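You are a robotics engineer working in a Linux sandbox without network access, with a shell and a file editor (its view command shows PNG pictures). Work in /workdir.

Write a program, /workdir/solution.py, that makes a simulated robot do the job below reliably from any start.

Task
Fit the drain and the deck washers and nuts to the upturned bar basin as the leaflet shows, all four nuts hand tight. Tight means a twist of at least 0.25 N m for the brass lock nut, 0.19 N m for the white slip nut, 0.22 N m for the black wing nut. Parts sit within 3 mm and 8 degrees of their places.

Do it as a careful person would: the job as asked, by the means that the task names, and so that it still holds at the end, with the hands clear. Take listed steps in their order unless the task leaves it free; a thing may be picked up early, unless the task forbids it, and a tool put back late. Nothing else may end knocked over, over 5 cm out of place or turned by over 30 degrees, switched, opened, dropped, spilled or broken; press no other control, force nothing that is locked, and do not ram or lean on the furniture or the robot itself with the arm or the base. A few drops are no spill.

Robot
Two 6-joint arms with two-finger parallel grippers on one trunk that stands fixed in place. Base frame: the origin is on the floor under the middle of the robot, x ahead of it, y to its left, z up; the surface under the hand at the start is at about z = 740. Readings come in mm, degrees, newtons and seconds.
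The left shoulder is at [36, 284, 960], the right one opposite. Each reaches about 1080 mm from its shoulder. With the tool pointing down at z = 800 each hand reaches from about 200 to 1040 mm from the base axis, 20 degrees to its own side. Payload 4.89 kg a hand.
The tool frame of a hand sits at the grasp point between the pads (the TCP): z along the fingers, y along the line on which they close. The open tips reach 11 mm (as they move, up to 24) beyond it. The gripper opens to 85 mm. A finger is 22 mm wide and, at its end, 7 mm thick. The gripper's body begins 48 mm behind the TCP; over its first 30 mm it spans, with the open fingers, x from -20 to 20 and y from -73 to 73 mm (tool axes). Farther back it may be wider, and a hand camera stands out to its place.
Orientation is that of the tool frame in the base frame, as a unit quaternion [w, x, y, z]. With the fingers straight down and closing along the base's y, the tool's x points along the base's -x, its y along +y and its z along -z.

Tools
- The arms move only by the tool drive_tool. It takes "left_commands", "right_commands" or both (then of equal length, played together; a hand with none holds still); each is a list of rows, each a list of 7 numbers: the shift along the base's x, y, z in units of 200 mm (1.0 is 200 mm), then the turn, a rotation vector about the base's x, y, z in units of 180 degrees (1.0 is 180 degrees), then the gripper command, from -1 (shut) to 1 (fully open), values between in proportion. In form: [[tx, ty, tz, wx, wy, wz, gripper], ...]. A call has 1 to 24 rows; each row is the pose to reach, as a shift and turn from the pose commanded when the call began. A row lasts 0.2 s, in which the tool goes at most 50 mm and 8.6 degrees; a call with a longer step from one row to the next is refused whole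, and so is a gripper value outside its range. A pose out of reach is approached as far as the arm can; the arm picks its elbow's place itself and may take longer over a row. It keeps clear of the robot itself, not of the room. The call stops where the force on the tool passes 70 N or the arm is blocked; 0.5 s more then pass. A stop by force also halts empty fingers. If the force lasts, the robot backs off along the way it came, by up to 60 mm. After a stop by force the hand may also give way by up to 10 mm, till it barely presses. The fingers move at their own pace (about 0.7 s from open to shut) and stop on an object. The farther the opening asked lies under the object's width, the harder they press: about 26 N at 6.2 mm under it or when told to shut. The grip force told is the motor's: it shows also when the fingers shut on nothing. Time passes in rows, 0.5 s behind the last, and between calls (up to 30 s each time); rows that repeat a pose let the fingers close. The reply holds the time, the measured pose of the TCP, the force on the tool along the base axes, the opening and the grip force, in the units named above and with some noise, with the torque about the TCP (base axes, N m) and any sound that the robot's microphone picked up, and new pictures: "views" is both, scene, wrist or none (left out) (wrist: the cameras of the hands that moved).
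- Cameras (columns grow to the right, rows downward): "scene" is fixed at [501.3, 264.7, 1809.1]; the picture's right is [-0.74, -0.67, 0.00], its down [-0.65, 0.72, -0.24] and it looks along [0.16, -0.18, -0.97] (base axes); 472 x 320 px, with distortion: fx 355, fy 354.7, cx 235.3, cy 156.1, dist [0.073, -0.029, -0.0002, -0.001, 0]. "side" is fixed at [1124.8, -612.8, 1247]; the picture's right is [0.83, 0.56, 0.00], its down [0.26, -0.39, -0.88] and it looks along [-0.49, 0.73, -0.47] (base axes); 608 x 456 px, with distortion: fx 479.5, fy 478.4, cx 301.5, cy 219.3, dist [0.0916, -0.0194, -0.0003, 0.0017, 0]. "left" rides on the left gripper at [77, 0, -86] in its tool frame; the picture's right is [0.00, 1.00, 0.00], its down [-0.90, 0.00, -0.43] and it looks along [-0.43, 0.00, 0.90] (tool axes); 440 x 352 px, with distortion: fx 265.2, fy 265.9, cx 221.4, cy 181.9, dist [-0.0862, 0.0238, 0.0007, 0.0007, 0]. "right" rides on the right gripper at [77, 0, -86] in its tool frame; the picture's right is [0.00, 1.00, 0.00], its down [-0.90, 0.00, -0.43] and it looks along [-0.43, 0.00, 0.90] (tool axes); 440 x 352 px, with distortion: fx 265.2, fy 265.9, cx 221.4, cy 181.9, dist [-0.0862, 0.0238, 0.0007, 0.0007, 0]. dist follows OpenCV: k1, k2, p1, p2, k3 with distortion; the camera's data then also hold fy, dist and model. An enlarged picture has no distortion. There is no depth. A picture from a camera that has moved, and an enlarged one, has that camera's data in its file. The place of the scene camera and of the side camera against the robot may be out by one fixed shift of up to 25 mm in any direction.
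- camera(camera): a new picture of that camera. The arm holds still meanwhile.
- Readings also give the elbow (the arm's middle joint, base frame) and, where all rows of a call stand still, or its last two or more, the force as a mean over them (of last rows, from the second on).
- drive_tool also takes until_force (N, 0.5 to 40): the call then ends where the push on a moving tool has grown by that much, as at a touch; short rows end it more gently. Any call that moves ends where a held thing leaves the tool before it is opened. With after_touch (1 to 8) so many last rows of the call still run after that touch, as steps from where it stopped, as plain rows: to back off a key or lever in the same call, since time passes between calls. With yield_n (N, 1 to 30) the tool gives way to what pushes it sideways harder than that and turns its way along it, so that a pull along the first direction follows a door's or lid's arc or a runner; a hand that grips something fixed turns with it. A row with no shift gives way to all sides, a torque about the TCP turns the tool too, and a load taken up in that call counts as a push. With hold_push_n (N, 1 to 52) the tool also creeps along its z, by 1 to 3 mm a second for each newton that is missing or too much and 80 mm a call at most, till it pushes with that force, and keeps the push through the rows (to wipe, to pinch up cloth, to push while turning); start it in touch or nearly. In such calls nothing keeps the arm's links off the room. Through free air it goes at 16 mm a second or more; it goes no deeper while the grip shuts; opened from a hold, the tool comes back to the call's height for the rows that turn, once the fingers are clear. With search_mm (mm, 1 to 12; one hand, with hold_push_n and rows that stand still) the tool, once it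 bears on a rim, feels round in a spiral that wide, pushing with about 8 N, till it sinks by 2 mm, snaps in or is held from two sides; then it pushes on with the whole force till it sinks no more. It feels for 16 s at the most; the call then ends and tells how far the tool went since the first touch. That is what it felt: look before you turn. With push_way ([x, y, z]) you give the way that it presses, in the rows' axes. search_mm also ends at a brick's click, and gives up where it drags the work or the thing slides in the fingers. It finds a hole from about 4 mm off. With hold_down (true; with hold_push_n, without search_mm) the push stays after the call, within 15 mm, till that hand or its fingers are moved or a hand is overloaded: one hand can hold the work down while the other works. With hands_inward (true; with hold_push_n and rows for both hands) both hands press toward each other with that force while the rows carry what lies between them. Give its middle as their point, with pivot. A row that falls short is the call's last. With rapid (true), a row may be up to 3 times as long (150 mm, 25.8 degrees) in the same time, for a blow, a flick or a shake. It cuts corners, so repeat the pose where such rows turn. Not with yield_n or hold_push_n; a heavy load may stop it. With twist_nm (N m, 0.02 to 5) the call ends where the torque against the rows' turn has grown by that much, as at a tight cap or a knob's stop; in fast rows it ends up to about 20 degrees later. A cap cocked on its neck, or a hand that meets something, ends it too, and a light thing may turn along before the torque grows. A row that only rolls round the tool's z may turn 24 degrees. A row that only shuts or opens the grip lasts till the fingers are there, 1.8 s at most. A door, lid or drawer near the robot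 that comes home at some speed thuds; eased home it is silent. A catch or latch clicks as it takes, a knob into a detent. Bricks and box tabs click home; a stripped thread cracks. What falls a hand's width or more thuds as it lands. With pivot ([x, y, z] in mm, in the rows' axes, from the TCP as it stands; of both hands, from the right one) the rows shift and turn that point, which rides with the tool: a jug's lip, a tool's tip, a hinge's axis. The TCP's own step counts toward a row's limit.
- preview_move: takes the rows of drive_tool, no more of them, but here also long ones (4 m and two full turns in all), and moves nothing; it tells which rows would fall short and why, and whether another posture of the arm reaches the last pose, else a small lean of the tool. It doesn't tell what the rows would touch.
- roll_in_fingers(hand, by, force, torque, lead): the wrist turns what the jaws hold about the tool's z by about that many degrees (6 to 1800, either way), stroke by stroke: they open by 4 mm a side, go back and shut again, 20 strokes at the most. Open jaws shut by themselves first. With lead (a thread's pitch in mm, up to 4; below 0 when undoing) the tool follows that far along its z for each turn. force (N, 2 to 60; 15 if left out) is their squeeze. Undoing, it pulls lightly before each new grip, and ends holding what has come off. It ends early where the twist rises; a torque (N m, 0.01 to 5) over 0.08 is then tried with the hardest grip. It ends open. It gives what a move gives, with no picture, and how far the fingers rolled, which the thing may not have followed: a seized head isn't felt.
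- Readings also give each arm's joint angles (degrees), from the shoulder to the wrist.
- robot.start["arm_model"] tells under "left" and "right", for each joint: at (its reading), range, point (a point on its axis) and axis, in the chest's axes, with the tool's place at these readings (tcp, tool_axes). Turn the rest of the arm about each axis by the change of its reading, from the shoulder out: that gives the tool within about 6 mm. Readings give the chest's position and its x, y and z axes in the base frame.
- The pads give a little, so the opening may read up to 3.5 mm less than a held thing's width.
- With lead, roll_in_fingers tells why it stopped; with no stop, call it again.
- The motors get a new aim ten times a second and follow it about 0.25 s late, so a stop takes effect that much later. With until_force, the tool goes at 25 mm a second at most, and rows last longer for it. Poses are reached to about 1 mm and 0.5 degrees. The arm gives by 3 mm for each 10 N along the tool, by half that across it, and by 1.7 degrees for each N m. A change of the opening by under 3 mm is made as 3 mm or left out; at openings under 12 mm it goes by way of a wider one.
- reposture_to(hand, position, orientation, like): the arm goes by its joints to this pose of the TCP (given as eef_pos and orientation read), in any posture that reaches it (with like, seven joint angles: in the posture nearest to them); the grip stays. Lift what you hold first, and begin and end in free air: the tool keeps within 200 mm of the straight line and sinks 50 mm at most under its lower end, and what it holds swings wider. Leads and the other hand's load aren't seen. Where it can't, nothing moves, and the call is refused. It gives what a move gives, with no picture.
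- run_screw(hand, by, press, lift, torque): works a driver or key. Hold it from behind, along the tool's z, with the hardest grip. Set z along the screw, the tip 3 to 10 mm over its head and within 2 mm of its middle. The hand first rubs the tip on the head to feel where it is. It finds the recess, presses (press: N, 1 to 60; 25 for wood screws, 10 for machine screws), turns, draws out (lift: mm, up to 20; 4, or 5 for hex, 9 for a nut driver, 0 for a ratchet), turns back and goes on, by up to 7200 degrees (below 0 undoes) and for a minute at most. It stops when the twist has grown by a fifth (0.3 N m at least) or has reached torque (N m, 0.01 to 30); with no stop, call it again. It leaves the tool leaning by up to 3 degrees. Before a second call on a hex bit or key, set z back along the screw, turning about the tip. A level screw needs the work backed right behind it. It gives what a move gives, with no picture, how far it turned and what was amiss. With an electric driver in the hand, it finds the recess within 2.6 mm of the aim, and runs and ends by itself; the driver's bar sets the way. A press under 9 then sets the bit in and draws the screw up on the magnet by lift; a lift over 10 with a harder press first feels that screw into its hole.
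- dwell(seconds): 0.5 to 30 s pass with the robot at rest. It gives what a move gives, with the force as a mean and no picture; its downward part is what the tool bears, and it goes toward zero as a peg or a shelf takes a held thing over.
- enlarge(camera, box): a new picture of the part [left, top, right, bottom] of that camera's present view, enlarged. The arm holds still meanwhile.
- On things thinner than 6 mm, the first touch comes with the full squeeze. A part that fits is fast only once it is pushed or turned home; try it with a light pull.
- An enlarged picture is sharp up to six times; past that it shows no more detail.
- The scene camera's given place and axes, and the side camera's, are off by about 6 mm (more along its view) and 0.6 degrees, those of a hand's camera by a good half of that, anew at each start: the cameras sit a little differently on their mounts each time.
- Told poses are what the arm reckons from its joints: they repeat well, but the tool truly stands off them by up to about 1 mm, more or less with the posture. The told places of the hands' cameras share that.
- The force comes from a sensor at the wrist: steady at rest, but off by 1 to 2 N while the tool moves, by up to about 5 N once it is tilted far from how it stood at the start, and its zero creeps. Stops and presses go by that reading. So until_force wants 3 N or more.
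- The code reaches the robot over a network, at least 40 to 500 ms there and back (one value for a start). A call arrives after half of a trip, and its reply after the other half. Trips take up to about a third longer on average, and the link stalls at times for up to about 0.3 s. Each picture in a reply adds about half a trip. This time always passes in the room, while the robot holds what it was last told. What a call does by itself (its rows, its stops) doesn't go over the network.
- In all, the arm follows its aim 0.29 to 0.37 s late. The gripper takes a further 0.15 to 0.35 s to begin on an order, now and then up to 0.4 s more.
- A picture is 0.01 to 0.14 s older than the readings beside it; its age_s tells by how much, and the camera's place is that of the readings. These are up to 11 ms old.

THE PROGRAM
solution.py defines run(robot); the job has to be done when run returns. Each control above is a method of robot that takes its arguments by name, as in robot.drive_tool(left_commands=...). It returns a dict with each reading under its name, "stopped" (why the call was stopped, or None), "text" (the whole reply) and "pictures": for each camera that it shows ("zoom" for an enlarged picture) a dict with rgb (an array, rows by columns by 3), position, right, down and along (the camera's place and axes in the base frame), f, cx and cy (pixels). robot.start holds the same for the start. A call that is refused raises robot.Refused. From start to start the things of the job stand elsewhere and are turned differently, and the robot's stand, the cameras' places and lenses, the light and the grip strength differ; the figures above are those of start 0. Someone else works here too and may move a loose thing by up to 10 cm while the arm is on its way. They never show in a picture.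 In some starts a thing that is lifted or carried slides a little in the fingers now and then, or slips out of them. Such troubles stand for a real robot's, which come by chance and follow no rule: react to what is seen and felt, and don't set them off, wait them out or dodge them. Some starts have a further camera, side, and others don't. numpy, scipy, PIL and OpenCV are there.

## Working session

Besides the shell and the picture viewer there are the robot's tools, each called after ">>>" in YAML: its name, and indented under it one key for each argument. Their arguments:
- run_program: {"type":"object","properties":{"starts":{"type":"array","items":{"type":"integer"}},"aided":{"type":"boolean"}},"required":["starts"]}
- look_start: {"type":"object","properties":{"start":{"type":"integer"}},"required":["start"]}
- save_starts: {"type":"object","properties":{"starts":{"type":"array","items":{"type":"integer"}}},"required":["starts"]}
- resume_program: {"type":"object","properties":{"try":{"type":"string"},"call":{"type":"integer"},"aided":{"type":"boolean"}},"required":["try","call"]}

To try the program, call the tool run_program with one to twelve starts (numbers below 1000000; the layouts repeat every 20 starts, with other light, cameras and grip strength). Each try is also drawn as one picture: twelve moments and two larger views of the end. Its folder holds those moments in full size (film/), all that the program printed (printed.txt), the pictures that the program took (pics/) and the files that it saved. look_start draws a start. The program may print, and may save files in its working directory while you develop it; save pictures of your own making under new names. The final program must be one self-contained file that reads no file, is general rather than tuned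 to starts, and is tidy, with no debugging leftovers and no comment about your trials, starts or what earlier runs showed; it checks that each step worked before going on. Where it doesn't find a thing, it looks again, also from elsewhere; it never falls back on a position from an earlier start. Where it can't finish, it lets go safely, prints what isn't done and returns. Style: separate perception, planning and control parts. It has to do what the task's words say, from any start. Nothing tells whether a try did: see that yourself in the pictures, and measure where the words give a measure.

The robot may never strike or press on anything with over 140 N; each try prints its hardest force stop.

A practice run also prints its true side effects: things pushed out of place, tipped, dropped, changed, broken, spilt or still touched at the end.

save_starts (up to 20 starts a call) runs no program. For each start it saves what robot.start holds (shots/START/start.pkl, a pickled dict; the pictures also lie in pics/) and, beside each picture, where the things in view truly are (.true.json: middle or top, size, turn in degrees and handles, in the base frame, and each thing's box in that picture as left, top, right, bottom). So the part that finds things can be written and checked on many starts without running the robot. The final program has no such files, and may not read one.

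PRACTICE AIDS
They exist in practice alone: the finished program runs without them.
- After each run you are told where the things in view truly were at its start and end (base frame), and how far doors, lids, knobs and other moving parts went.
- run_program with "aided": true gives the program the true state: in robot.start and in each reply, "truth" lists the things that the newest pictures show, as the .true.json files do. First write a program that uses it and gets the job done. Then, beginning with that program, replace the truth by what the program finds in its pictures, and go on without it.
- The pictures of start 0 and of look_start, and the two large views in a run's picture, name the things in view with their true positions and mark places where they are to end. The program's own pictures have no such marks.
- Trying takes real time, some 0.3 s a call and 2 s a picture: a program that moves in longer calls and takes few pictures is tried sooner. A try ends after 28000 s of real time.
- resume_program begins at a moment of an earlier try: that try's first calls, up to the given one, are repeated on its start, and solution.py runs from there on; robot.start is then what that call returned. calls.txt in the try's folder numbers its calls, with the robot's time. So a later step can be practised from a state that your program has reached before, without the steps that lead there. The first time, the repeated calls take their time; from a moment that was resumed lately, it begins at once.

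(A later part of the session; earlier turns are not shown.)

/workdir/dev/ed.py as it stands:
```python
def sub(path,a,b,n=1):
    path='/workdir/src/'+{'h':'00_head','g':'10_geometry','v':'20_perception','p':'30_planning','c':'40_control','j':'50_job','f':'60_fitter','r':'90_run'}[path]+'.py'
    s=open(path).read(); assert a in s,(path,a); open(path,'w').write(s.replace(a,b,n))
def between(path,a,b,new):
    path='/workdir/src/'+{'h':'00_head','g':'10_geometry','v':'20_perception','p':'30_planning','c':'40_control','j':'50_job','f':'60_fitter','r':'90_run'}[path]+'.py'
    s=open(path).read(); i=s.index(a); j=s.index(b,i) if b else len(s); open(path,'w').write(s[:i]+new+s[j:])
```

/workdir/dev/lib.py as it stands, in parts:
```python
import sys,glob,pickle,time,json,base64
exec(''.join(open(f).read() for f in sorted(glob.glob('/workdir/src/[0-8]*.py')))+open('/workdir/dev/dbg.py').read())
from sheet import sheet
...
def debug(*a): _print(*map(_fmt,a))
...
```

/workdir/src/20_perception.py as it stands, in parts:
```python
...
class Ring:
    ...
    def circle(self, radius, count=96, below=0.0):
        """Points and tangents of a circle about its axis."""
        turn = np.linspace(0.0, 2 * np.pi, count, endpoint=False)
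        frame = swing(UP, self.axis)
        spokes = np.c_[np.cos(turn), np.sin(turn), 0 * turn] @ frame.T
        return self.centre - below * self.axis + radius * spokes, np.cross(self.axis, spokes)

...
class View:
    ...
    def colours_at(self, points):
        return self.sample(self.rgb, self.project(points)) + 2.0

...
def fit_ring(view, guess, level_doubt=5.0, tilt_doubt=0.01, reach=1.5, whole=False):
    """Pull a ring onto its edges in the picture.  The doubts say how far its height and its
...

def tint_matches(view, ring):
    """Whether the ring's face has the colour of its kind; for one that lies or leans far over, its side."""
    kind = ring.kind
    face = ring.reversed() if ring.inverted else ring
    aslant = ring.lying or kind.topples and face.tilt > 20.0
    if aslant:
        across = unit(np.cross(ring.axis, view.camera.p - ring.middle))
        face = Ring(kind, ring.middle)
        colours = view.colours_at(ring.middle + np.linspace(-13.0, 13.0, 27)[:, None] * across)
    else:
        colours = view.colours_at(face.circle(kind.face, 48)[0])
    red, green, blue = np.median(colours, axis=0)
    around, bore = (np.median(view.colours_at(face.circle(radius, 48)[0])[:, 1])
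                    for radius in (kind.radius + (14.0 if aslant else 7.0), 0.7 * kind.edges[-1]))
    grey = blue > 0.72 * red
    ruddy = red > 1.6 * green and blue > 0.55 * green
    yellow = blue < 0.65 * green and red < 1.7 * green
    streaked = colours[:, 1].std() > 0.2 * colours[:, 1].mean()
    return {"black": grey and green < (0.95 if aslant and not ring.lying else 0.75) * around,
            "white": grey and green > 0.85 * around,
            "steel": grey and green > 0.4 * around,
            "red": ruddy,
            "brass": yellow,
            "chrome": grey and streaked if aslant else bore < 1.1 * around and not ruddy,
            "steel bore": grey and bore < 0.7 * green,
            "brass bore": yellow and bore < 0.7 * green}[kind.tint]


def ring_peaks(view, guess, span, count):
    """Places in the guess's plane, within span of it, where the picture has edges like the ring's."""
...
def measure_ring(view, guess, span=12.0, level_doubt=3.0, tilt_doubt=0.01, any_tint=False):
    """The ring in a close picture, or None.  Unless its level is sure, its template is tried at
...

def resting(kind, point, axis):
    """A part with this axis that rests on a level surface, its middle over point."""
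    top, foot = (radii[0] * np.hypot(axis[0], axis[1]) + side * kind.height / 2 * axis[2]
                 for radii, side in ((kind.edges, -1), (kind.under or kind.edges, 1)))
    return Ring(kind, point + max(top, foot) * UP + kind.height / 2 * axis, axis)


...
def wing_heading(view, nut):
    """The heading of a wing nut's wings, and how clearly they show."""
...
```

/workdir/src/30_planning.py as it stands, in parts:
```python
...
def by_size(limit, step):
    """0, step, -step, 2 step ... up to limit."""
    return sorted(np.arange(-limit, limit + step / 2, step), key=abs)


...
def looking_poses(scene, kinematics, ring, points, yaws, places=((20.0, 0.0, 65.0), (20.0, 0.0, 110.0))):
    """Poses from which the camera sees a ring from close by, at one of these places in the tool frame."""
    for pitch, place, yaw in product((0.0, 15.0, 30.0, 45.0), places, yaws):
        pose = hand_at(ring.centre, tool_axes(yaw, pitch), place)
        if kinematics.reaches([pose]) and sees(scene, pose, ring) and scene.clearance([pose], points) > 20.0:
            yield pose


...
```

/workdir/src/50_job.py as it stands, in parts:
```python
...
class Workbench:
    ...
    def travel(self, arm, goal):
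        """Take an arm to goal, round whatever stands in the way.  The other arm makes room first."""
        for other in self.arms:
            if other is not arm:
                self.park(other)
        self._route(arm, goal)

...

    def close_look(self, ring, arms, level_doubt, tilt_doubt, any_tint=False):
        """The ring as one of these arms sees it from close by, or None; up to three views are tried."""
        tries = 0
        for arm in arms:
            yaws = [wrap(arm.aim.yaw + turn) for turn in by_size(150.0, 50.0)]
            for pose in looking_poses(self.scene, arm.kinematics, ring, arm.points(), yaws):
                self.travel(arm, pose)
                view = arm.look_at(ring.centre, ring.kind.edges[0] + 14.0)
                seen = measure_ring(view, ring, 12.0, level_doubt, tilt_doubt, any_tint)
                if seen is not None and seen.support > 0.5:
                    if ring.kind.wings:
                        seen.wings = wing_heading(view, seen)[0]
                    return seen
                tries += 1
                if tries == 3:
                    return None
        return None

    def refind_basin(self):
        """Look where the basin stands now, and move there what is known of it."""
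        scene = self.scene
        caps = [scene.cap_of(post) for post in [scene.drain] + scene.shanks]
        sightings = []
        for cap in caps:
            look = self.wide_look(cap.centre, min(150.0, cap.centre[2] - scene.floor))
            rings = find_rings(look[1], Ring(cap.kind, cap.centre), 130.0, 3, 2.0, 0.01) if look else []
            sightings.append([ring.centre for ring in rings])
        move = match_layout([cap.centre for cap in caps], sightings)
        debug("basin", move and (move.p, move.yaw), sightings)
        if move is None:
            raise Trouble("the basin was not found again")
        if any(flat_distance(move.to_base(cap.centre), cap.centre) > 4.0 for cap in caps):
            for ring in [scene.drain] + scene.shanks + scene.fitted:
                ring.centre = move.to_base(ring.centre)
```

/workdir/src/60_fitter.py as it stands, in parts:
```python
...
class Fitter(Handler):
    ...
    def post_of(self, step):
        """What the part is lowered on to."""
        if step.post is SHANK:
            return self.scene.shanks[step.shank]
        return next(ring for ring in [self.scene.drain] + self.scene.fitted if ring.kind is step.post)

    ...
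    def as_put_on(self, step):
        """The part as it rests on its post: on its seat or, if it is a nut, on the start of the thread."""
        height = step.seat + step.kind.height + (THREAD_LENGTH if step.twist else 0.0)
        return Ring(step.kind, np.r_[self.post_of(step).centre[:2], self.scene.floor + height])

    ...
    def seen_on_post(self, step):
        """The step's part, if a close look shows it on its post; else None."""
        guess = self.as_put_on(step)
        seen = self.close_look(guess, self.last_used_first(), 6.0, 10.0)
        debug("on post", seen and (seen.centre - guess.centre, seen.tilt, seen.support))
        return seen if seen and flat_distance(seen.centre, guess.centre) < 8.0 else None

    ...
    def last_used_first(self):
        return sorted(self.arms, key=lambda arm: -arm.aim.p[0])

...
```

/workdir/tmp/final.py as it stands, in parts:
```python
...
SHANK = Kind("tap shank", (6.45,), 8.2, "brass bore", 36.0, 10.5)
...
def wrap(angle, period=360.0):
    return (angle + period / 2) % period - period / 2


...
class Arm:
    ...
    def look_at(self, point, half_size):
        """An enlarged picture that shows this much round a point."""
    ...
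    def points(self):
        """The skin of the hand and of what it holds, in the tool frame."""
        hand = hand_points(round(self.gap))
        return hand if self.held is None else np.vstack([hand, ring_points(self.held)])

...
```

View /workdir/tmp/a.png

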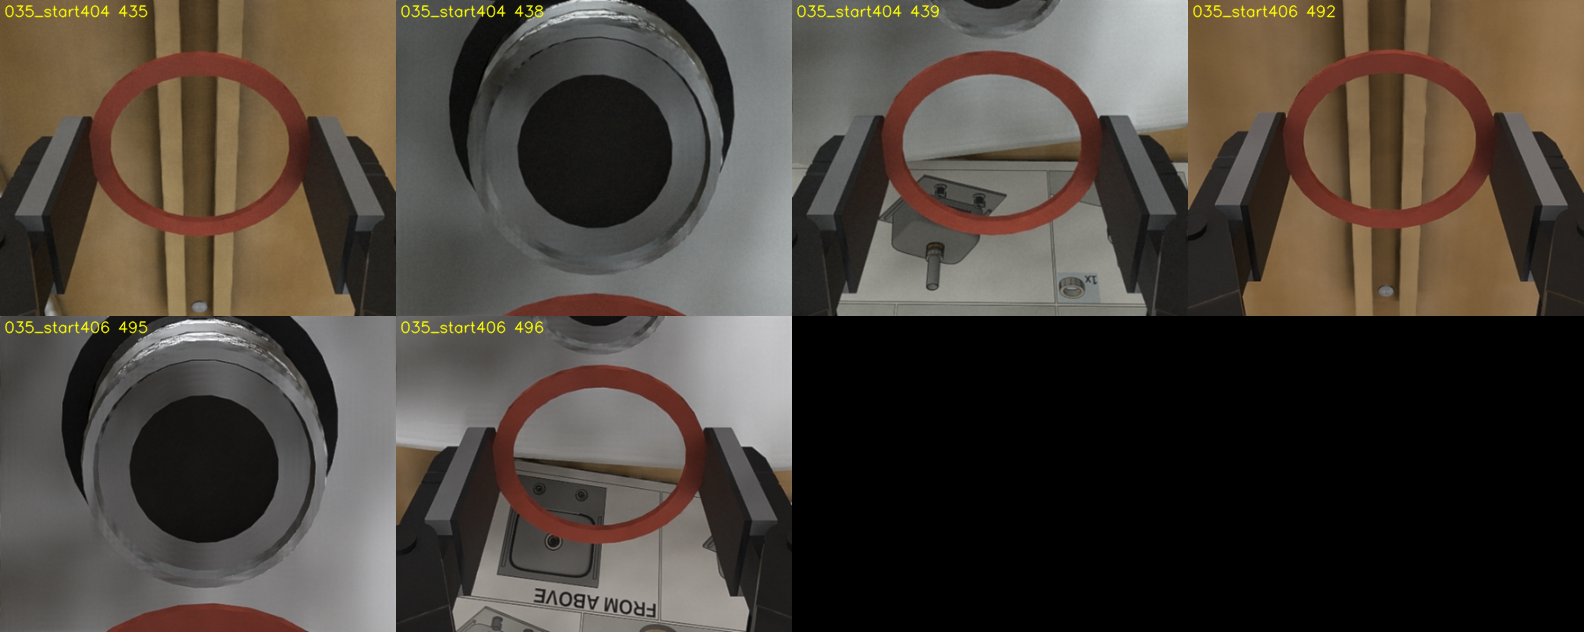

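```bash
cd /workdir; cat src/30_planning.py
```

```text
# ======================================================================================
# Planning
# ======================================================================================

CAMERA_ON_TOOL = np.array([77.0, 0.0, -86.0])
FULL_GAP = 85.0
CRUISE = 120.0          # hands and their loads cross the table this high at least


def tip_reach(gap):
    """How far the finger tips stand beyond the TCP at this opening."""
    return float(np.sqrt(57.5 ** 2 - (gap / 2 - 5.5) ** 2) - 33.0)


def box_points(xs, ys, zs, spacing=9.0):
    axes = [np.linspace(low, high, int(np.ceil(abs(high - low) / spacing)) + 1) for low, high in (xs, ys, zs)]
    grid = np.stack(np.meshgrid(*axes, indexing="ij"), axis=-1)
    skin = np.ones(grid.shape[:3], bool)
    skin[1:-1, 1:-1, 1:-1] = False
    return grid[skin]


@lru_cache(maxsize=None)
def hand_points(gap):
    """Points on the skin of a hand with this opening, in its tool frame."""
    tip, half = tip_reach(gap), gap / 2
    knuckle, heel = half + 31.0, 62.5 + gap / 11
    link = [[x, knuckle + (heel - knuckle) * s, tip - 47.0 - 58.0 * s]
            for x in (-12.0, 0.0, 12.0) for s in np.linspace(0.0, 1.0, 8)]
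    finger = np.vstack([box_points((-11, 11), (half, half + 7.5), (tip - 6, tip), 5.5),
                        box_points((-11, 11), (half, half + 14), (tip - 37, tip - 7)),
                        box_points((-19, 19), (half - 3, half + 12), (tip - 52, tip - 42), 13.0), link])
    turn = np.radians(np.arange(0, 360, 30))
    wrist = [[42 * np.cos(t), 42 * np.sin(t), z] for t in turn for z in (-95.0, -130.0, -170.0, -210.0)]
    return np.vstack([finger, finger * [1, -1, 1], wrist,
                      box_points((-20, 20), (-25, 25), (-80, -48), 13.0),
                      box_points((62, 100), (-14, 14), (-121, -85), 13.0),
                      box_points((-58, -35), (-18, 18), (-127, -82), 13.0)])


def ring_points(ring):
    """Points on the skin of a round thing."""
    levels = np.linspace(0.0, ring.kind.height, int(ring.kind.height / 20) + 2)
    return np.vstack([ring.circle(ring.kind.radius, 12, below)[0] for below in levels])


class Kinematics:
    """Which poses an arm reaches, in the posture that it starts in."""
    ROLL_LIMIT = 170.0

    def __init__(self, start, side):
        model = start["arm_model"][side]
        chest = Pose(np.array(start["chest position"], float), np.array(start["chest axes"], float).T)
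        point, axis = chest.to_base(model["point"]), np.array(model["axis"]) @ chest.R.T
        tool = Pose(chest.to_base(model["tcp"]), chest.R @ np.array(model["tool_axes"]).T)
        wrist = point[6] + axis[6] * ((point[5] - point[6]) @ axis[6])
        across = axis[1]
        self.base = point[0]
        self.hand_length = float(np.linalg.norm(tool.p - wrist))
        self.wrist_length = float(np.linalg.norm(wrist - point[5]))
        self.side_offset = float((wrist - self.base) @ across)
        self.length = sum(np.linalg.norm(np.cross(point[b] - point[a], across)) for a, b in ((1, 3), (3, 4)))
        self.wrist_sign = np.sign((wrist - point[5]) @ np.cross(tool.R[:, 2], across))
        self.roll_sign = np.sign(axis[6] @ tool.R[:, 2])
        self.roll_zero = 0.0
        self.roll_zero = model["at"][6] - self.posture(tool)[1]

    def wrist(self, pose):
        """The middles of the last two wrist joints and the axis of the elbow; or None where the
        arm is too near to a singular posture."""
        last = pose.p - self.hand_length * pose.R[:, 2]
        out = flat_distance(last, self.base)
        if out < 200.0:
            return None
        across = direction(heading(last - self.base) - np.degrees(np.arcsin(self.side_offset / out)) + 90.0)
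        link = self.wrist_sign * np.cross(pose.R[:, 2], across)
        return None if np.linalg.norm(link) < 0.35 else (last, last - self.wrist_length * unit(link), across)

    def posture(self, pose):
        """How much reach is to spare at this pose (below 0: not reached), and the last joint's angle."""
        joints = self.wrist(pose)
        if joints is None:
            return -1.0, 0.0
        last, before, across = joints
        span = np.linalg.norm(np.cross(before - self.base, across))
        link = (last - before) @ pose.R
        roll = np.degrees(np.arctan2(link[1], -link[0]))
        return min(self.length - span, span - 200.0), wrap(self.roll_zero + self.roll_sign * roll)

    def wrist_is_clear(self, scene, pose):
        """Whether the housings of the wrist keep off everything at this pose, which it reaches."""
        last, before, across = self.wrist(pose)
        middles = np.array([last, before, before - self.side_offset * across])
        return min(scene.distances(middles).min(), middles[:, 2].min() - scene.floor) > 65.0

    def reaches(self, poses, spare=10.0):
        """Whether the arm can go through these poses, one after the other."""
        slack, roll = np.array([self.posture(pose) for pose in poses]).T
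        return bool(slack.min() >= spare and np.abs(roll).max() <= self.ROLL_LIMIT
                    and np.all(np.abs(np.diff(roll)) < 120.0))


def slab_distance(side, top, rounding=0.0):
    """The distance from a prism, given those from its side and from its top."""
    side, top = side + rounding, top + rounding
    return np.hypot(np.maximum(side, 0), np.maximum(top, 0)) + np.minimum(np.maximum(side, top), 0) - rounding


def oblong_distance(u, v, half_u, half_v, rounding=0.0):
    return slab_distance(np.abs(u) - half_u, np.abs(v) - half_v, rounding)


def ring_distance(ring, points):
    along = (points - ring.centre) @ ring.axis
    out = np.linalg.norm(points - ring.centre - along[:, None] * ring.axis, axis=1)
    top = DRAIN_RIM if ring.kind is DRAIN else 0.0
    return slab_distance(out - ring.kind.radius, np.maximum(along - top, -along - ring.kind.height))


class Scene:
    """What is known to stand on the table, and how near to it a hand would come."""

    def __init__(self):
        self.floor = TABLE_Z
        self.drain, self.shanks = None, []
        self.loose = []         # parts that are not fitted
        self.fitted = []
        self.rails = []         # a ring that lay on it and a heading each
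        self.leaflet = None     # the x of its foot and the y of its two sides

    @property
    def basin(self):
        toward = heading(np.mean([shank.centre for shank in self.shanks], axis=0) - self.drain.centre)
        return Pose(np.r_[self.drain.centre[:2], self.floor], rotation(toward * UP))

    def cap_of(self, post):
        """The uppermost of a post and the parts on it."""
        return max([post] + [ring for ring in self.fitted if flat_distance(ring.centre, post.centre) < 20.0],
                   key=lambda ring: ring.centre[2])

    def burden_on(self, part):
        """Another part that lies or leans on this one, or None."""
        for ring in self.loose:
            raised = not ring.level or ring.centre[2] > self.floor + ring.kind.lying_height + 6.0
            if ring is not part and raised and ring.centre[2] > part.centre[2] - 2.0 \
                    and flat_distance(ring.centre, part.centre) < ring.kind.radius + part.kind.radius + 3.0:
                return ring
        return None

    def ground(self, point):
        """The place under a point at which a falling part comes to rest: on the bowl, deck or table."""
        u, v, _ = self.basin.to_local(point) if self.drain else (np.inf, np.inf, 0.0)
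        height = (BOWL_HEIGHT if abs(u) < BOWL_U - 15.0 and abs(v) < BOWL_V - 15.0 else
                  DECK_HEIGHT if DECK_U[0] < u < DECK_U[1] and abs(v) < DECK_V else 0.0)
        return np.r_[point[:2], self.floor + height]

    def ground_seen(self, view, pixel):
        """The place on the bowl, deck or table that a pixel shows."""
        high, low = (view.on_level([pixel], self.floor + level + 10.0)[0] for level in (BOWL_HEIGHT, 0.0))
        return self.ground(high if self.ground(high)[2] > self.floor + DECK_HEIGHT else low)

    def usual_level(self, ring):
        """The height of the ring's top if it lies as such things do, on its rail or on the ground; or None."""
        levels = (self.floor + ring.kind.lying_height, self.ground(ring.centre)[2] + ring.kind.height)
        if ring.kind in (DRAIN, SHANK):
            return levels[0]
        return next((level for level in levels if ring.level and abs(ring.centre[2] - level) < 5.0), None)

    def may_hold(self, ring):
        """Whether a loose part can be there: not in the air, in the basin or in a fitted part, and
        not behind the leaflet, where its drawings seem to lie."""
        x, y, _ = ring.middle
        foot, right, left = self.leaflet or (np.inf, 0.0, 0.0)
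        if np.hypot(x, y) > 1080.0 or x > foot + 35.0 and right - 30.0 < y < left + 30.0:
            return False
        over = ring_points(ring)[:, 2].min() - self.ground(ring.middle)[2]
        return -12.0 < over < 35.0 and all(ring_distance(other, ring.middle[None])[0] > 8.0 for other in self.fitted)

    def rail_distances(self, points, stretch=1.0):
        """The distance of each point from the rails.  Stretched, they are as long as they may be."""
        found = [np.full(len(points), 500.0)]
        for ring, yaw in self.rails:
            u, v, _ = Pose(ring.centre, rotation(yaw * UP)).to_local(points).T
            found.append(slab_distance(oblong_distance(u, v, stretch * ring.kind.rail, RAIL_HALF_WIDTH),
                                       points[:, 2] - self.floor - RAIL_HEIGHT))
        return np.min(found, axis=0)

    def distances(self, points, ignore=()):
        """The distance of each point from the nearest thing but the table."""
        x, y, height = points[:, 0], points[:, 1], points[:, 2] - self.floor
        found = [self.rail_distances(points)]
        if self.drain is not None:
            u, v, _ = self.basin.to_local(points).T
            taper = 0.06 * height
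            bowl = oblong_distance(u, v, BOWL_U - taper, BOWL_V - taper, 25.0)
            deck = oblong_distance(u - np.mean(DECK_U), v, np.ptp(DECK_U) / 2, DECK_V)
            ribs = oblong_distance(u, v, 112.0, DECK_V - 2)
            found += [slab_distance(bowl, height - BOWL_HEIGHT, 14.0), slab_distance(deck, height - DECK_HEIGHT),
                      slab_distance(ribs, height - DECK_HEIGHT - 12.0)]
        for ring in filter(None, [self.drain] + self.shanks + self.fitted + self.loose):
            if ring not in ignore:
                found.append(ring_distance(ring, points))
        if self.leaflet is not None:
            foot, right, left = self.leaflet
            found.append(np.max([right - y, y - left, 0.87 * (foot - x) + 0.5 * height, height - 280.0], axis=0))
        return np.min(found, axis=0)

    def clearance(self, poses, points, ignore=()):
        """How near these points of a hand come to anything, the table too, in these poses."""
        placed = np.vstack([pose.to_base(points) for pose in poses])
        return float(min(self.distances(placed, ignore).min(), placed[:, 2].min() - self.floor + 4.0))


def line(start, end, step=40.0, turn_step=8.0, laps=0):
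    """Evenly spaced poses after start up to end.  The hand turns about the vertical by the
    shorter way, plus so many laps."""
    twist = wrap(end.yaw - start.yaw) + 360.0 * laps
    lean = rotvec_of(rotation(-twist * UP) @ end.R @ start.R.T)
    count = int(max(1, np.ceil(np.linalg.norm(end.p - start.p) / step),
                    np.ceil(np.linalg.norm(np.r_[abs(twist) + abs(lean[2]), lean[:2]]) / turn_step)))
    return [Pose(start.p + s * (end.p - start.p), rotation(s * twist * UP) @ rotation(s * lean) @ start.R)
            for s in np.arange(1, count + 1) / count]


def plan_route(scene, kinematics, start, goal, points, margin=20.0):
    """Corner poses of a free way from start to goal, each with the laps of the leg to it; or None.
    The hand rises over all loose things, crosses over and comes down; where it can't reach so
    far at that height, it draws in."""
    hang = max(pose.p[2] - pose.to_base(points)[:, 2].min() for pose in (start, goal))
    cruise = scene.floor + CRUISE + hang
    heights = max(start.p[2], goal.p[2], cruise) + np.arange(0.0, 330.0, 22.0)
    crossings = ([raised(kinematics, pose, height, spare) for pose in (start, goal)]
                 for spare, height in product((4.0, 60.0, 130.0, 220.0), heights))
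    for ends in chain([[start, goal]] if min(start.p[2], goal.p[2]) >= cruise else [], crossings):
        if None in ends:
            continue
        laps = next((n for n in (0, 1, -1) if kinematics.reaches([ends[0]] + line(*ends, laps=n), spare=3.0)), None)
        if laps is None or scene.clearance([ends[0]] + line(*ends, step=14.0, laps=laps), points) < margin:
            continue
        if all(scene.clearance(line(a, b, step=14.0), points) >= min(0.6 * margin, scene.clearance([a], points) - 2.0)
               for a, b in zip((start, goal), ends)):
            return [(ends[0], 0), (ends[1], laps), (goal, 0)]
    return None


def raised(kinematics, pose, height, spare):
    """The pose brought to this height, and drawn in until the arm has this much reach to spare."""
    inward = unit((kinematics.base - pose.p) * [1, 1, 0])
    for back in np.arange(0.0, 360.0, 15.0):
        candidate = pose.shifted((height - pose.p[2]) * UP + back * inward)
        if kinematics.posture(candidate)[0] >= spare:
            return candidate
    return None


def hand_at(point, axes, in_tool):
    """The pose with these axes in which the given point of the tool frame lies at point."""
    return Pose(np.asarray(point, float) - axes @ np.asarray(in_tool, float), axes)


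def hand_for(held, centre, yaw):
    """The pose that puts a held ring (given in the tool frame) upright with its top at centre."""
    upright = tool_axes(yaw) @ swing(held.axis, -UP)
    return hand_at(centre, upright, held.centre)


def grip_point(kind, pitch):
    """Where the middle of a gripped part's top face lies in the tool frame."""
    sine, cosine = np.sin(np.radians(pitch)), np.cos(np.radians(pitch))
    back = (kind.depth - 11.0 * abs(sine) * (kind.depth > 8)) / cosine
    return np.array([0.0, kind.offset, tip_reach(kind.width) - back])


def sees(scene, pose, ring, held=None):
    """Whether the camera of a hand in this pose has a free view of the ring's top face."""
    eye = pose.to_base(CAMERA_ON_TOOL)
    rim = ring.circle(ring.kind.edges[0] + 1.0, 8)[0]
    local = pose.to_local(rim) - CAMERA_ON_TOOL
    lean = np.degrees(np.arctan2(-local[:, 0], local[:, 2]))
    if lean.min() < -4.0 or lean.max() > 55.0:
        return False
    rays = np.vstack([rim + s * (eye - rim) for s in np.linspace(0.12, 0.9, 30)])
    if held is not None and ring_distance(held, pose.to_local(rays)).min() < 4.5:
        return False
    return bool(scene.distances(rays, ignore=[ring]).min() > 0.0)


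def by_size(limit, step):
    """0, step, -step, 2 step ... up to limit."""
    return sorted(np.arange(-limit, limit + step / 2, step), key=abs)


def calibration_poses(scene, kinematics, ring, points, leeway):
    """Poses from which to see a ring near and far, to either side, turned and pitched; or None.
    Each may be higher than wanted by up to leeway."""
    wanted = [(0, 0, (0, 0, 200)), (0, 0, (60, 55, 95)), (0, 0, (60, -55, 95)), (0, 24, (0, 0, 80)),
              (0, 0, (0, 0, 60)), (80, 0, (0, 0, 60)), (-80, 0, (0, 0, 60))]
    poses = []
    for yaw, pitch, at in wanted:
        options = (hand_at(ring.centre, tool_axes(yaw + turn, pitch), at + higher * UP)
                   for higher, turn in product(np.arange(0.0, leeway + 1.0, 30.0), (0.0, 25.0, -25.0)))
        poses.append(next((pose for pose in options if kinematics.reaches([pose]) and sees(scene, pose, ring)
                           and scene.clearance([pose], points) > 25.0), None))
        if poses[-1] is None:
            return None
    return poses


def looking_poses(scene, kinematics, ring, points, yaws, places=((20.0, 0.0, 65.0), (20.0, 0.0, 110.0))):
    """Poses from which the camera sees a ring from close by, at one of these places in the tool frame."""
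    for pitch, place, yaw in product((0.0, 15.0, 30.0, 45.0), places, yaws):
        pose = hand_at(ring.centre, tool_axes(yaw, pitch), place)
        if kinematics.reaches([pose]) and sees(scene, pose, ring) and scene.clearance([pose], points) > 20.0:
            yield pose


HOVER = 55.0            # how far over its grasp a hand stops to look
PITCHES = (0.0, 12.0, -12.0, 22.0, -22.0, 30.0)
CORNER_PITCHES = (35.0, -35.0, 45.0, -45.0)     # the corners of the finger tips lift a thin ring off a bare surface
TIPPING_PITCHES = (45.0, -45.0)                 # taken at one and put down at the other, a part makes a quarter turn


@dataclass(frozen=True)
class Grasp:
    yaw: float
    pitch: float
    opening: float
    shallow: float      # how far short of their usual depth the fingers may meet what the part lies on
    cost: float


def by_corners(kind, pitch):
    return kind.thin and pitch in CORNER_PITCHES


def goes_to_ground(kind, pitch):
    """Whether the fingers feel their way down to what the part lies on before they close."""
    return bool(kind.offset) or by_corners(kind, pitch)


def approach(ring):
    """The direction from which the fingers come down on a part."""
    return UP if ring.toppled else ring.axis


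def grasp_pose(ring, yaw, pitch):
    """A toppled part is taken about its middle, the others under their top face."""
    kind = ring.kind
    if ring.toppled:
        return hand_at(ring.centre - 0.45 * kind.height * ring.axis, tool_axes(yaw, pitch),
                       (tip_reach(kind.width) - 8.0) * UP)
    axes = swing(UP, ring.axis) @ tool_axes(yaw, pitch)
    if by_corners(kind, pitch):
        return hand_at(ring.foot, axes, (11.0 * np.sign(pitch), 0.0, tip_reach(kind.width + 7.0)))
    return hand_at(ring.centre, axes, grip_point(kind, pitch))


def grasp_yaws(ring):
    """The yaws at which a part can be taken, each with a cost.  One that has fallen over is taken
    across its axis, and an upright wing nut between its wings."""
    if ring.toppled and not ring.inverted:
        return [(wrap(heading(ring.axis) + half), 0.0) for half in (0.0, 180.0)]
    if ring.kind.wings and not ring.toppled:
        return [(wrap(ring.wings + half + off), abs(off) / 10.0)
                for half in (0.0, 180.0) for off in by_size(20.0, 10.0)]
    return [(yaw, 0.0) for yaw in by_size(160.0, 10.0)]


def set_down_tilt(axis_in_tool):
    """How a held part can be put down: upright, on its side or inverted."""
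    slant = angle_between(axis_in_tool, -UP)
    return 0.0 if slant < 55.0 else 90.0 if slant < 145.0 else 180.0


def rights(ring, yaw, pitch):
    """Whether a toppled part that is taken so can be put down nearer to upright."""
    return set_down_tilt(ring.axis @ tool_axes(yaw, pitch)) < ring.tilt - 30.0


def plan_grasp(scene, kinematics, ring, pitch, failed=(), cramped=False):
    """The best way to take a loose part at this pitch, or None.  Grasps like those that failed are
    avoided.  Where it is cramped, the fingers may take it shallow and graze what is next to it."""
    kind, best = ring.kind, None
    if kind.offset and pitch or cramped and kind.thin and not by_corners(kind, pitch):
        return None
    if ring.toppled:
        openings, shallows = (2 * kind.radius + 14.0, 2 * kind.radius + 8.0), (0.0, 4.0, 8.0)
    elif goes_to_ground(kind, pitch):
        openings, shallows = (kind.width + 7.0,), (3.0,)
    else:
        openings = (kind.width + 14.0, kind.width + 7.0)
        shallows = (0.0, min(6.0, kind.depth - 3.0)) if cramped else (0.0,)
    for (yaw, dislike), opening, shallow in product(grasp_yaws(ring), openings, shallows):
        if ring.toppled and not rights(ring, yaw, pitch):
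            if not kind.under:
                continue
            dislike += 30.0 + abs(pitch) / 10.0
        pose = grasp_pose(ring, yaw, pitch).shifted(shallow * approach(ring))
        way = [pose.shifted(height * approach(ring)) for height in (HOVER, 0.6 * HOVER, 0.3 * HOVER, 0.0)]
        if not kinematics.reaches(way[::3]) or not kinematics.wrist_is_clear(scene, pose):
            continue
        room = min(scene.clearance(way, hand_points(opening), [ring]),
                   scene.clearance([pose], hand_points(kind.width), [ring]))
        cost = (dislike + abs(yaw) / 60.0 + (openings[0] - opening) / 3.0 + 2.0 * shallow - min(room, 6.5)
                + 3.0 * (ring.level and not sees(scene, way[0], ring))
                + 3.0 * (scene.rail_distances(pose.to_base(hand_points(opening)), 2.0).min() < 1.0)
                + sum((20.0 if ring.toppled and pitch == other.pitch else 4.0)
                      for other in failed if abs(wrap(yaw - other.yaw, 180.0)) < 25.0))
        if room > (-1.5 if cramped else 1.5) and (best is None or cost < best.cost):
            best = Grasp(yaw, pitch, opening, shallow, cost)
    return best


def free_places(scene, table, kind, near):
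    """Places where a part can be put down, the nearest first.  A thin ring goes on a rail if it can."""
    size = max(kind.radius, kind.height / 2)
    places = table.clear_cells(size + 22.0)
    low = places + 6.0 * UP
    places = places[np.minimum(scene.distances(low), scene.rail_distances(low, 2.0)) > size + 45.0]
    rails = [np.r_[ring.centre[:2], scene.floor + RAIL_HEIGHT] for ring, _ in scene.rails if kind.thin and all(
        flat_distance(ring.centre, other.middle) > size + other.kind.radius + 4.0 for other in scene.loose)]
    return (sorted(rails, key=lambda place: flat_distance(place, near))
            + sorted(places, key=lambda place: flat_distance(place, near) + abs(place[0] - 650.0))[::3])


def set_down_poses(scene, kinematics, held, points, place):
    """Ways to put a held part on a place, each the ring as it then rests and the hand's pose.
    A flat part may be let go a little over the place, where the finger tips meet that first."""
    axis = {0.0: -UP, 90.0: held.axis * [1, 1, 0], 180.0: UP}[set_down_tilt(held.axis)]
    turned = swing(held.axis, unit(axis))
    lift = 12.0 if held.kind.topples else 24.0
    for yaw in by_size(150.0, 15.0 if place[2] > scene.floor else 50.0):
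        axes = tool_axes(yaw) @ turned
        ring = resting(held.kind, place, axes @ held.axis)
        pose = hand_at(ring.centre, axes, held.centre)
        if kinematics.reaches([pose, pose.shifted(60.0 * UP)], 30.0) and kinematics.wrist_is_clear(scene, pose) \
                and scene.clearance([pose.shifted(lift * UP)], points) > 10.0:
            yield ring, pose


def as_gripped(kind, pitch):
    """The ring, in the tool frame, that a grasp at this pitch should give."""
    return Ring(kind, grip_point(kind, pitch), tool_axes(0.0, pitch).T @ UP)


def over_post(scene, held, post, height, yaw):
    """The pose in which a held ring is in line with the post, its foot this high over the table."""
    return hand_for(held, np.r_[post.centre[:2], scene.floor + height + held.kind.height], yaw)


def sighting_pose(scene, kinematics, held, post, step, yaw):
    """A pose near the post from which the camera sees it past the held part; or None."""
    points = np.vstack([hand_points(held.kind.width), ring_points(held)])
    for ahead, lift in sorted(product((0.0, 15.0, 30.0, 45.0, 60.0), (18.0, 30.0, 45.0, 70.0)), key=sum):
        pose = over_post(scene, held, post, step.entry + lift, yaw).shifted(ahead * direction(yaw))
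        if kinematics.reaches([pose]) and sees(scene, pose, post, held) and scene.clearance([pose], points) > 12.0:
            return pose
    return None


def plan_seat(scene, kinematics, held, post, step):
    """The yaw in which to put a held part on its post, and how low the hand can take it; or None."""
    best, least = None, np.inf
    hands = [hand_points(held.kind.width + extra) for extra in (0.0, 9.0)]
    for yaw in by_size(160.0, 20.0):
        top = over_post(scene, held, post, step.entry + 18.0, yaw)
        if not kinematics.reaches([top]):
            continue
        room, low = np.inf, None
        for height in np.arange(step.entry + 6.0, step.seat - 1.0, -1.0):
            pose = over_post(scene, held, post, height, yaw)
            if min(scene.clearance([pose], hand) for hand in hands) < 1.5 or not kinematics.reaches([pose]):
                break
            low, room = height, min(room, scene.clearance([pose], hands[1][hands[1][:, 2] < -25.0]))
        if low is None or low > step.carry:
            continue
        cost = abs(yaw) / 60.0 + (low - step.seat) / 3.0 - min(room, 20.0) / 3.0
        if cost < least and sighting_pose(scene, kinematics, held, post, step, yaw) is not None:
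            best, least = (yaw, low), cost
    return best


TURNING_PITCHES = (0.0, 12.0, 22.0, 48.0, 56.0)


@dataclass(frozen=True)
class Strokes:
    """How a hand turns a nut: at this pitch, from yaw first down to yaw last, again and again."""
    kind: Kind
    pitch: float
    first: float = 0.0
    last: float = 0.0

    @property
    def opening(self):
        return 2 * self.kind.radius + 10.0

    @property
    def rate(self):
        """The turn of one row: a hand that only rolls may go faster."""
        return 8.0 if self.pitch else 22.0

    def pose(self, top, yaw):
        in_tool = grip_point(self.kind, self.pitch) - (5.0 if self.pitch > 30.0 else 0.0) * UP
        return hand_at(top, tool_axes(yaw, self.pitch), in_tool)


def plan_strokes(scene, kinematics, nut, step, pitch):
    """The longest strokes at this pitch that stay clear of everything, or None."""
    grip = Strokes(nut.kind, pitch)
    tops = [nut.centre, np.r_[nut.centre[:2], scene.floor + step.seat + nut.kind.height]]
    hands = np.vstack([hand_points(nut.kind.width), hand_points(grip.opening)])
    limit = 350.0 if pitch < 30.0 else 80.0
    runs = [[]]
    for yaw in np.arange(-limit, limit + 1.0, 10.0):
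        poses = [grip.pose(top, yaw) for top in tops]
        if kinematics.reaches([grip.pose(tops[0], yaw - 10.0)] + poses) and scene.clearance(poses, hands, [nut]) > 2.0:
            runs[-1].append(yaw)
        else:
            runs.append([])
    run = max(runs, key=lambda yaws: len(yaws) - abs(sum(yaws)) / 1e5)
    least, most = (180.0, 180.0) if nut.kind is WING_NUT else (60.0, 240.0 if pitch == 0.0 else 140.0)
    if not run or run[-1] - run[0] < least:
        return None
    span = min(most, run[-1] - run[0])
    middle = np.clip(0.0, run[0] + span / 2, run[-1] - span / 2) if pitch else np.mean(run)
    return Strokes(nut.kind, pitch, middle + span / 2, middle - span / 2)


def touch_pose(ring, yaw, pitch):
    """The pose in which both finger tips stand on the ring's top face."""
    return hand_at(ring.centre, tool_axes(yaw, pitch), (11.0 * np.sign(pitch), 0.0, tip_reach(ring.kind.touch)))


def plan_touch(scene, kinematics, ring, pitch, near_yaw):
    """The yaw, as near to the given one as may be, in which to touch the ring's top face; or None."""
    hand = hand_points(ring.kind.touch)
    body = hand[hand[:, 2] < -30.0]
    for turn in by_size(180.0, 15.0):
        pose = touch_pose(ring, wrap(near_yaw + turn), pitch)
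        way = [pose.shifted(12.0 * UP - back * pose.R[:, 2]) for back in (45.0, 25.0, 0.0)] + [pose.shifted(2.0 * UP)]
        if kinematics.reaches(way) and scene.clearance(way, hand) > 1.0 and scene.clearance(way, body) > 6.0:
            return pose.yaw
    return None
```

```bash
cd /workdir; cat src/40_control.py; cat src/10_geometry.py
```

```text
# ======================================================================================
# Control
# ======================================================================================

class Trouble(Exception):
    """A step did not go as planned; the message says how."""


class Shortfall(Trouble):
    """A move ended early though nothing was in its way."""


class Missing(Trouble):
    """A part was not found, though it was looked for everywhere and again."""


class Arm:
    """One arm, with its gripper and its camera."""
    MAX_ROWS = 24
    PARTED = "left the tool"

    def __init__(self, robot, side):
        self.robot, self.side = robot, side
        self.kinematics = Kinematics(robot.start, side)
        self.correction = np.zeros(6)       # of the camera on its mount
        self.held = None                    # a Ring in the tool frame
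        self.lost_at = None                 # where a held part left the fingers
        self.bumped_at = None               # where the hand met something that should not have been there
        self._read(robot.start)
        self.aim = self.pose                # the commanded pose
        self.asked_gap = min(FULL_GAP, self.gap)
        self.lens = robot.start["pictures"][side]
        self.mount = self.pose.inverse().then(told_pose(self.lens))

    def _read(self, reply):
        def reading(name):
            return np.array(reply[f"{self.side}_{name}"], float)

        self.reply = reply
        self.pose = Pose(reading("eef_pos"), Rotation.from_quat(np.roll(reading("orientation"), -1)).as_matrix())
        self.force, self.torque = reading("wrist_force"), reading("torque")
        self.gap = float(reading("finger_gap"))

    def drive(self, poses, gap=None, **options):
        """One call through these poses.  Gives why it was stopped, or None."""
        self.asked_gap = self.asked_gap if gap is None else float(np.clip(gap, 0.0, FULL_GAP))
        rows = [[*((pose.p - self.aim.p) / 200.0), *(rotvec_of(pose.R @ self.aim.R.T) / 180.0),
                 2 * self.asked_gap / FULL_GAP - 1] for pose in poses]
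        try:
            self._read(self.robot.drive_tool(**{f"{self.side}_commands": np.array(rows).tolist()}, **options))
        except self.robot.Refused as refusal:
            raise Trouble(f"a move of the {self.side} arm was refused: {refusal}") from refusal
        stopped = self.reply["stopped"]
        self.aim = self.pose if stopped or "hold_push_n" in options else poses[-1]
        if self.held is not None and self.PARTED in (stopped or ""):
            self.rest(1.0)
        self.check_grip()
        return stopped

    def grips(self, kind):
        """Whether the fingers stand as they do on a part of this kind."""
        return kind.width - 4.5 < self.gap < (kind.width if kind.offset else 2 * kind.radius) + 3.0

    def check_grip(self):
        if self.held is not None and self.gap < self.asked_gap + 2.0:
            lost, self.held = self.holding(), None
            self.lost_at = lost.centre
            raise Trouble(f"the {lost.kind.name} slipped out of the {self.side} hand")

    def follow(self, poses, **options):
        for first in range(0, len(poses), self.MAX_ROWS):
            stopped = self.drive(poses[first:first + self.MAX_ROWS], **options)
            if stopped:
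                return stopped
        return None

    def move(self, goal, step=40.0):
        """Straight to goal through free air."""
        try:
            self.move_through(line(self.aim, goal, step))
        except Shortfall:
            self.move_through(line(self.aim, goal, step))

    def move_through(self, poses):
        stopped = self.follow(poses)
        if stopped and self.PARTED not in stopped:
            self.bumped_at = self.pose.p
            raise Trouble(f"the {self.side} arm was stopped: {stopped}")
        error = self.pose.p - self.aim.p
        twist = rotvec_of(self.pose.R @ self.aim.R.T)
        if stopped or np.linalg.norm(error) > 5.0 or np.linalg.norm(twist) > 2.5:
            self.aim = self.pose
            raise Shortfall(f"the {self.side} arm fell short of its pose")
        self.aim = Pose(self.aim.p + 0.25 * error, rotation(0.25 * twist) @ self.aim.R)

    def feel(self, goal, force=4.0, step=1.5):
        """Slowly toward goal until something is touched.  Gives whether it was."""
        return self.follow(line(self.aim, goal, step), until_force=force) is not None

    def creep(self, goal):
        """Slowly to goal through air that should be free; back again if it is not."""
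        start = self.aim
        if self.feel(goal, 6.0, 30.0):
            self.bumped_at = self.pose.p
            self.move(start, 15.0)
            raise Trouble(f"the {self.side} hand met something on its way")

    def push_down(self, force, rows=8, **options):
        self.drive([self.aim] * rows, hold_push_n=force, push_way=[0.0, 0.0, -1.0], **options)

    def ease_off(self, height):
        """Rise from what the hand presses on.  The commanded pose is known again once it is free."""
        self.drive(line(self.aim, self.aim.shifted(height * UP), 10.0))
        self.aim = self.pose

    def set_gap(self, gap):
        self.drive([self.aim], gap)

    def rest(self, seconds=0.5):
        """Stand still, so that force and torque are read as means."""
        self._read(self.robot.dwell(seconds=seconds))

    def twist_about(self, point):
        """The torque at rest about the vertical through a point."""
        self.rest()
        return float(self.torque[2] + np.cross(self.pose.p - point, self.force)[2] / 1000.0)

    def snap(self, box):
        reply = self.robot.enlarge(camera=self.side, box=[int(round(edge)) for edge in box])
        view = View(reply["pictures"]["zoom"], self.correction)
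        self.pose = view.told.then(self.mount.inverse())
        return view

    def look_at(self, point, half_size):
        """An enlarged picture that shows this much round a point."""
        local = self.pose.to_local(point) - CAMERA_ON_TOOL
        ahead = max(20.0, local @ [-0.43, 0.0, 0.903])
        ray = np.array([local[1], local @ [-0.903, 0.0, -0.43]]) / ahead
        bend = 1 + self.lens["dist"][0] * min(1.0, ray @ ray)
        middle = [self.lens["cx"], self.lens["cy"]] + self.lens["f"] * ray * bend
        limit = np.array(self.lens["rgb"].shape[1::-1]) / 2
        half = limit * np.clip(self.lens["f"] * half_size / ahead / limit[1], 1 / 6, 1.0)
        middle = np.clip(middle, half, 2 * limit - half)
        return self.snap(np.r_[middle - half, middle + half])

    def points(self):
        """The skin of the hand and of what it holds, in the tool frame."""
        hand = hand_points(round(self.gap))
        return hand if self.held is None else np.vstack([hand, ring_points(self.held)])

    def holding(self):
        """The held ring in the base frame."""
        return Ring(self.held.kind, self.pose.to_base(self.held.centre), self.pose.R @ self.held.axis)


# ======================================================================================
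# Geometry
# ======================================================================================

UP = np.array([0.0, 0.0, 1.0])


def unit(vector):
    vector = np.asarray(vector, float)
    return vector / np.linalg.norm(vector, axis=-1, keepdims=True)


def rotation(rotvec):
    return cv2.Rodrigues(np.radians(np.asarray(rotvec, float)))[0]


def rotvec_of(matrix):
    return Rotation.from_matrix(matrix).as_rotvec(degrees=True)


def angle_between(a, b):
    return float(np.degrees(np.arctan2(np.linalg.norm(np.cross(a, b)), np.dot(a, b))))


def swing(a, b):
    """The smallest rotation that takes direction a to direction b."""
    normal = np.cross(a, b)
    if np.linalg.norm(normal) < 1e-9:
        return np.eye(3)
    return rotation(unit(normal) * angle_between(a, b))


def heading(vector):
    return float(np.degrees(np.arctan2(vector[1], vector[0])))


def direction(yaw):
    return np.array([np.cos(np.radians(yaw)), np.sin(np.radians(yaw)), 0.0])


def wrap(angle, period=360.0):
    return (angle + period / 2) % period - period / 2


def flat_distance(a, b):
    return float(np.hypot(a[0] - b[0], a[1] - b[1]))


def tool_axes(yaw, pitch=0.0):
    """The tool pointing down, its fingers raised by pitch toward yaw, its camera trailing."""
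    return rotation(yaw * UP) @ rotation([0.0, -pitch, 0.0]) @ np.diag([-1.0, 1.0, -1.0])


@dataclass(frozen=True, eq=False)
class Pose:
    """A frame: its origin and its axes (as columns) in the base frame."""
    p: np.ndarray
    R: np.ndarray

    def to_base(self, points):
        return np.asarray(points, float) @ self.R.T + self.p

    def to_local(self, points):
        return (np.asarray(points, float) - self.p) @ self.R

    def then(self, other):
        """The other pose, given in this frame, in the base frame."""
        return Pose(self.to_base(other.p), self.R @ other.R)

    def inverse(self):
        return Pose(-self.p @ self.R, self.R.T)

    def shifted(self, by):
        return Pose(self.p + by, self.R)

    def turned(self, matrix, about):
        return Pose(about + matrix @ (self.p - about), matrix @ self.R)

    def near(self, other):
        return np.linalg.norm(other.p - self.p) < 0.5 and np.linalg.norm(other.R - self.R) < 0.005

    @property
    def yaw(self):
        return heading(self.R[:, 1]) - 90.0
```

```bash
cd /workdir; cp -r src src_035; cat dev/ed.py; cat > tmp/edit1.py <<'EOF'
import sys; sys.path.insert(0,'/workdir/dev')
from ed import *
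sub('v','''def tint_matches(view, ring):
    """Whether the ring's face has the colour of its kind; for one that lies or leans far over, its side."""
    kind = ring.kind''','''def tint_matches(view, ring, on_post=False):
    """Whether the ring's face has the colour of its kind; for one that lies or leans far over, its side.
    On a post, only the half of it that is nearer to the camera counts."""
    kind = ring.kind''')
sub('v','''        colours = view.colours_at(face.circle(kind.face, 48)[0])
''','''        points = face.circle(kind.face, 48)[0]
        nearest = np.argsort(np.linalg.norm(points - view.camera.p, axis=1))
        colours = view.colours_at(points[nearest[:24]] if on_post else points)
''')
sub('v','''def resting(kind, point, axis):''','''def ring_round_post(view, guess):
    """The ring near the guess, by as much of it as the post through it leaves in view; or None."""
    rings = [fit_ring(view, peak, 6.0, 8.0) for peak in ring_peaks(view, guess, 6.0, 2)]
    debug("round post", [(ring.centre - guess.centre, ring.support, tint_matches(view, ring, True)) for ring in rings])
    return next((ring for ring in rings if ring.support > 0.3 and tint_matches(view, ring, on_post=True)), None)


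def resting(kind, point, axis):''')
between('j','''    def close_look(self, ring, arms''','''    def refind_basin(self):''','''    def close_stations(self, ring, arms):
        """Go to up to three poses from which one of these arms sees a ring from close by.  Gives that arm at each."""
        looks = ((arm, pose) for arm in arms for pose in looking_poses(
            self.scene, arm.kinematics, ring, arm.points(), [wrap(arm.aim.yaw + turn) for turn in by_size(150.0, 50.0)]))
        for arm, pose in islice(looks, 3):
            self.travel(arm, pose)
            yield arm

    def close_look(self, ring, arms, level_doubt, tilt_doubt, any_tint=False):
        """The ring as one of these arms sees it from close by, or None."""
        for arm in self.close_stations(ring, arms):
            view = arm.look_at(ring.centre, ring.kind.edges[0] + 14.0)
            seen = measure_ring(view, ring, 12.0, level_doubt, tilt_doubt, any_tint)
            if seen is not None and seen.support > 0.5:
                if ring.kind.wings:
                    seen.wings = wing_heading(view, seen)[0]
                return seen
        return None

''')
sub('f','''        guess = self.as_put_on(step)
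        seen = self.close_look(guess, self.last_used_first(), 6.0, 10.0)
''','''        guess, post, arms = self.as_put_on(step), self.post_of(step), self.last_used_first()
        if step.post is SHANK or guess.centre[2] > post.centre[2]:
            seen = self.close_look(guess, arms, 6.0, 10.0)
        else:
            views = (arm.look_at(guess.centre, guess.kind.radius + 14.0) for arm in self.close_stations(post, arms))
            seen = next(filter(None, (ring_round_post(view, guess) for view in views)), None)
''')
EOF
python3 tmp/edit1.py; grep -n "def close_stations" -A22 src/50_job.py; grep -n "def refind_basin" src/50_job.py
```

```text
def sub(path,a,b,n=1):
    path='/workdir/src/'+{'h':'00_head','g':'10_geometry','v':'20_perception','p':'30_planning','c':'40_control','j':'50_job','f':'60_fitter','r':'90_run'}[path]+'.py'
    s=open(path).read(); assert a in s,(path,a); open(path,'w').write(s.replace(a,b,n))
def between(path,a,b,new):
    path='/workdir/src/'+{'h':'00_head','g':'10_geometry','v':'20_perception','p':'30_planning','c':'40_control','j':'50_job','f':'60_fitter','r':'90_run'}[path]+'.py'
    s=open(path).read(); i=s.index(a); j=s.index(b,i) if b else len(s); open(path,'w').write(s[:i]+new+s[j:])
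265:    def close_stations(self, ring, arms):
266-        """Go to up to three poses from which one of these arms sees a ring from close by.  Gives that arm at each."""
267-        looks = ((arm, pose) for arm in arms for pose in looking_poses(
268-            self.scene, arm.kinematics, ring, arm.points(), [wrap(arm.aim.yaw + turn) for turn in by_size(150.0, 50.0)]))
269-        for arm, pose in islice(looks, 3):
270-            self.travel(arm, pose)
271-            yield arm
272-
273-    def close_look(self, ring, arms, level_doubt, tilt_doubt, any_tint=False):
274-        """The ring as one of these arms sees it from close by, or None."""
275-        for arm in self.close_stations(ring, arms):
276-            view = arm.look_at(ring.centre, ring.kind.edges[0] + 14.0)
277-            seen = measure_ring(view, ring, 12.0, level_doubt, tilt_doubt, any_tint)
278-            if seen is not None and seen.support > 0.5:
279-                if ring.kind.wings:
280-                    seen.wings = wing_heading(view, seen)[0]
281-                return seen
282-        return None
283-
284-    def refind_basin(self):
285-        """Look where the basin stands now, and move there what is known of it."""
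286-        scene = self.scene
287-        caps = [scene.cap_of(post) for post in [scene.drain] + scene.shanks]
284:    def refind_basin(self):
```

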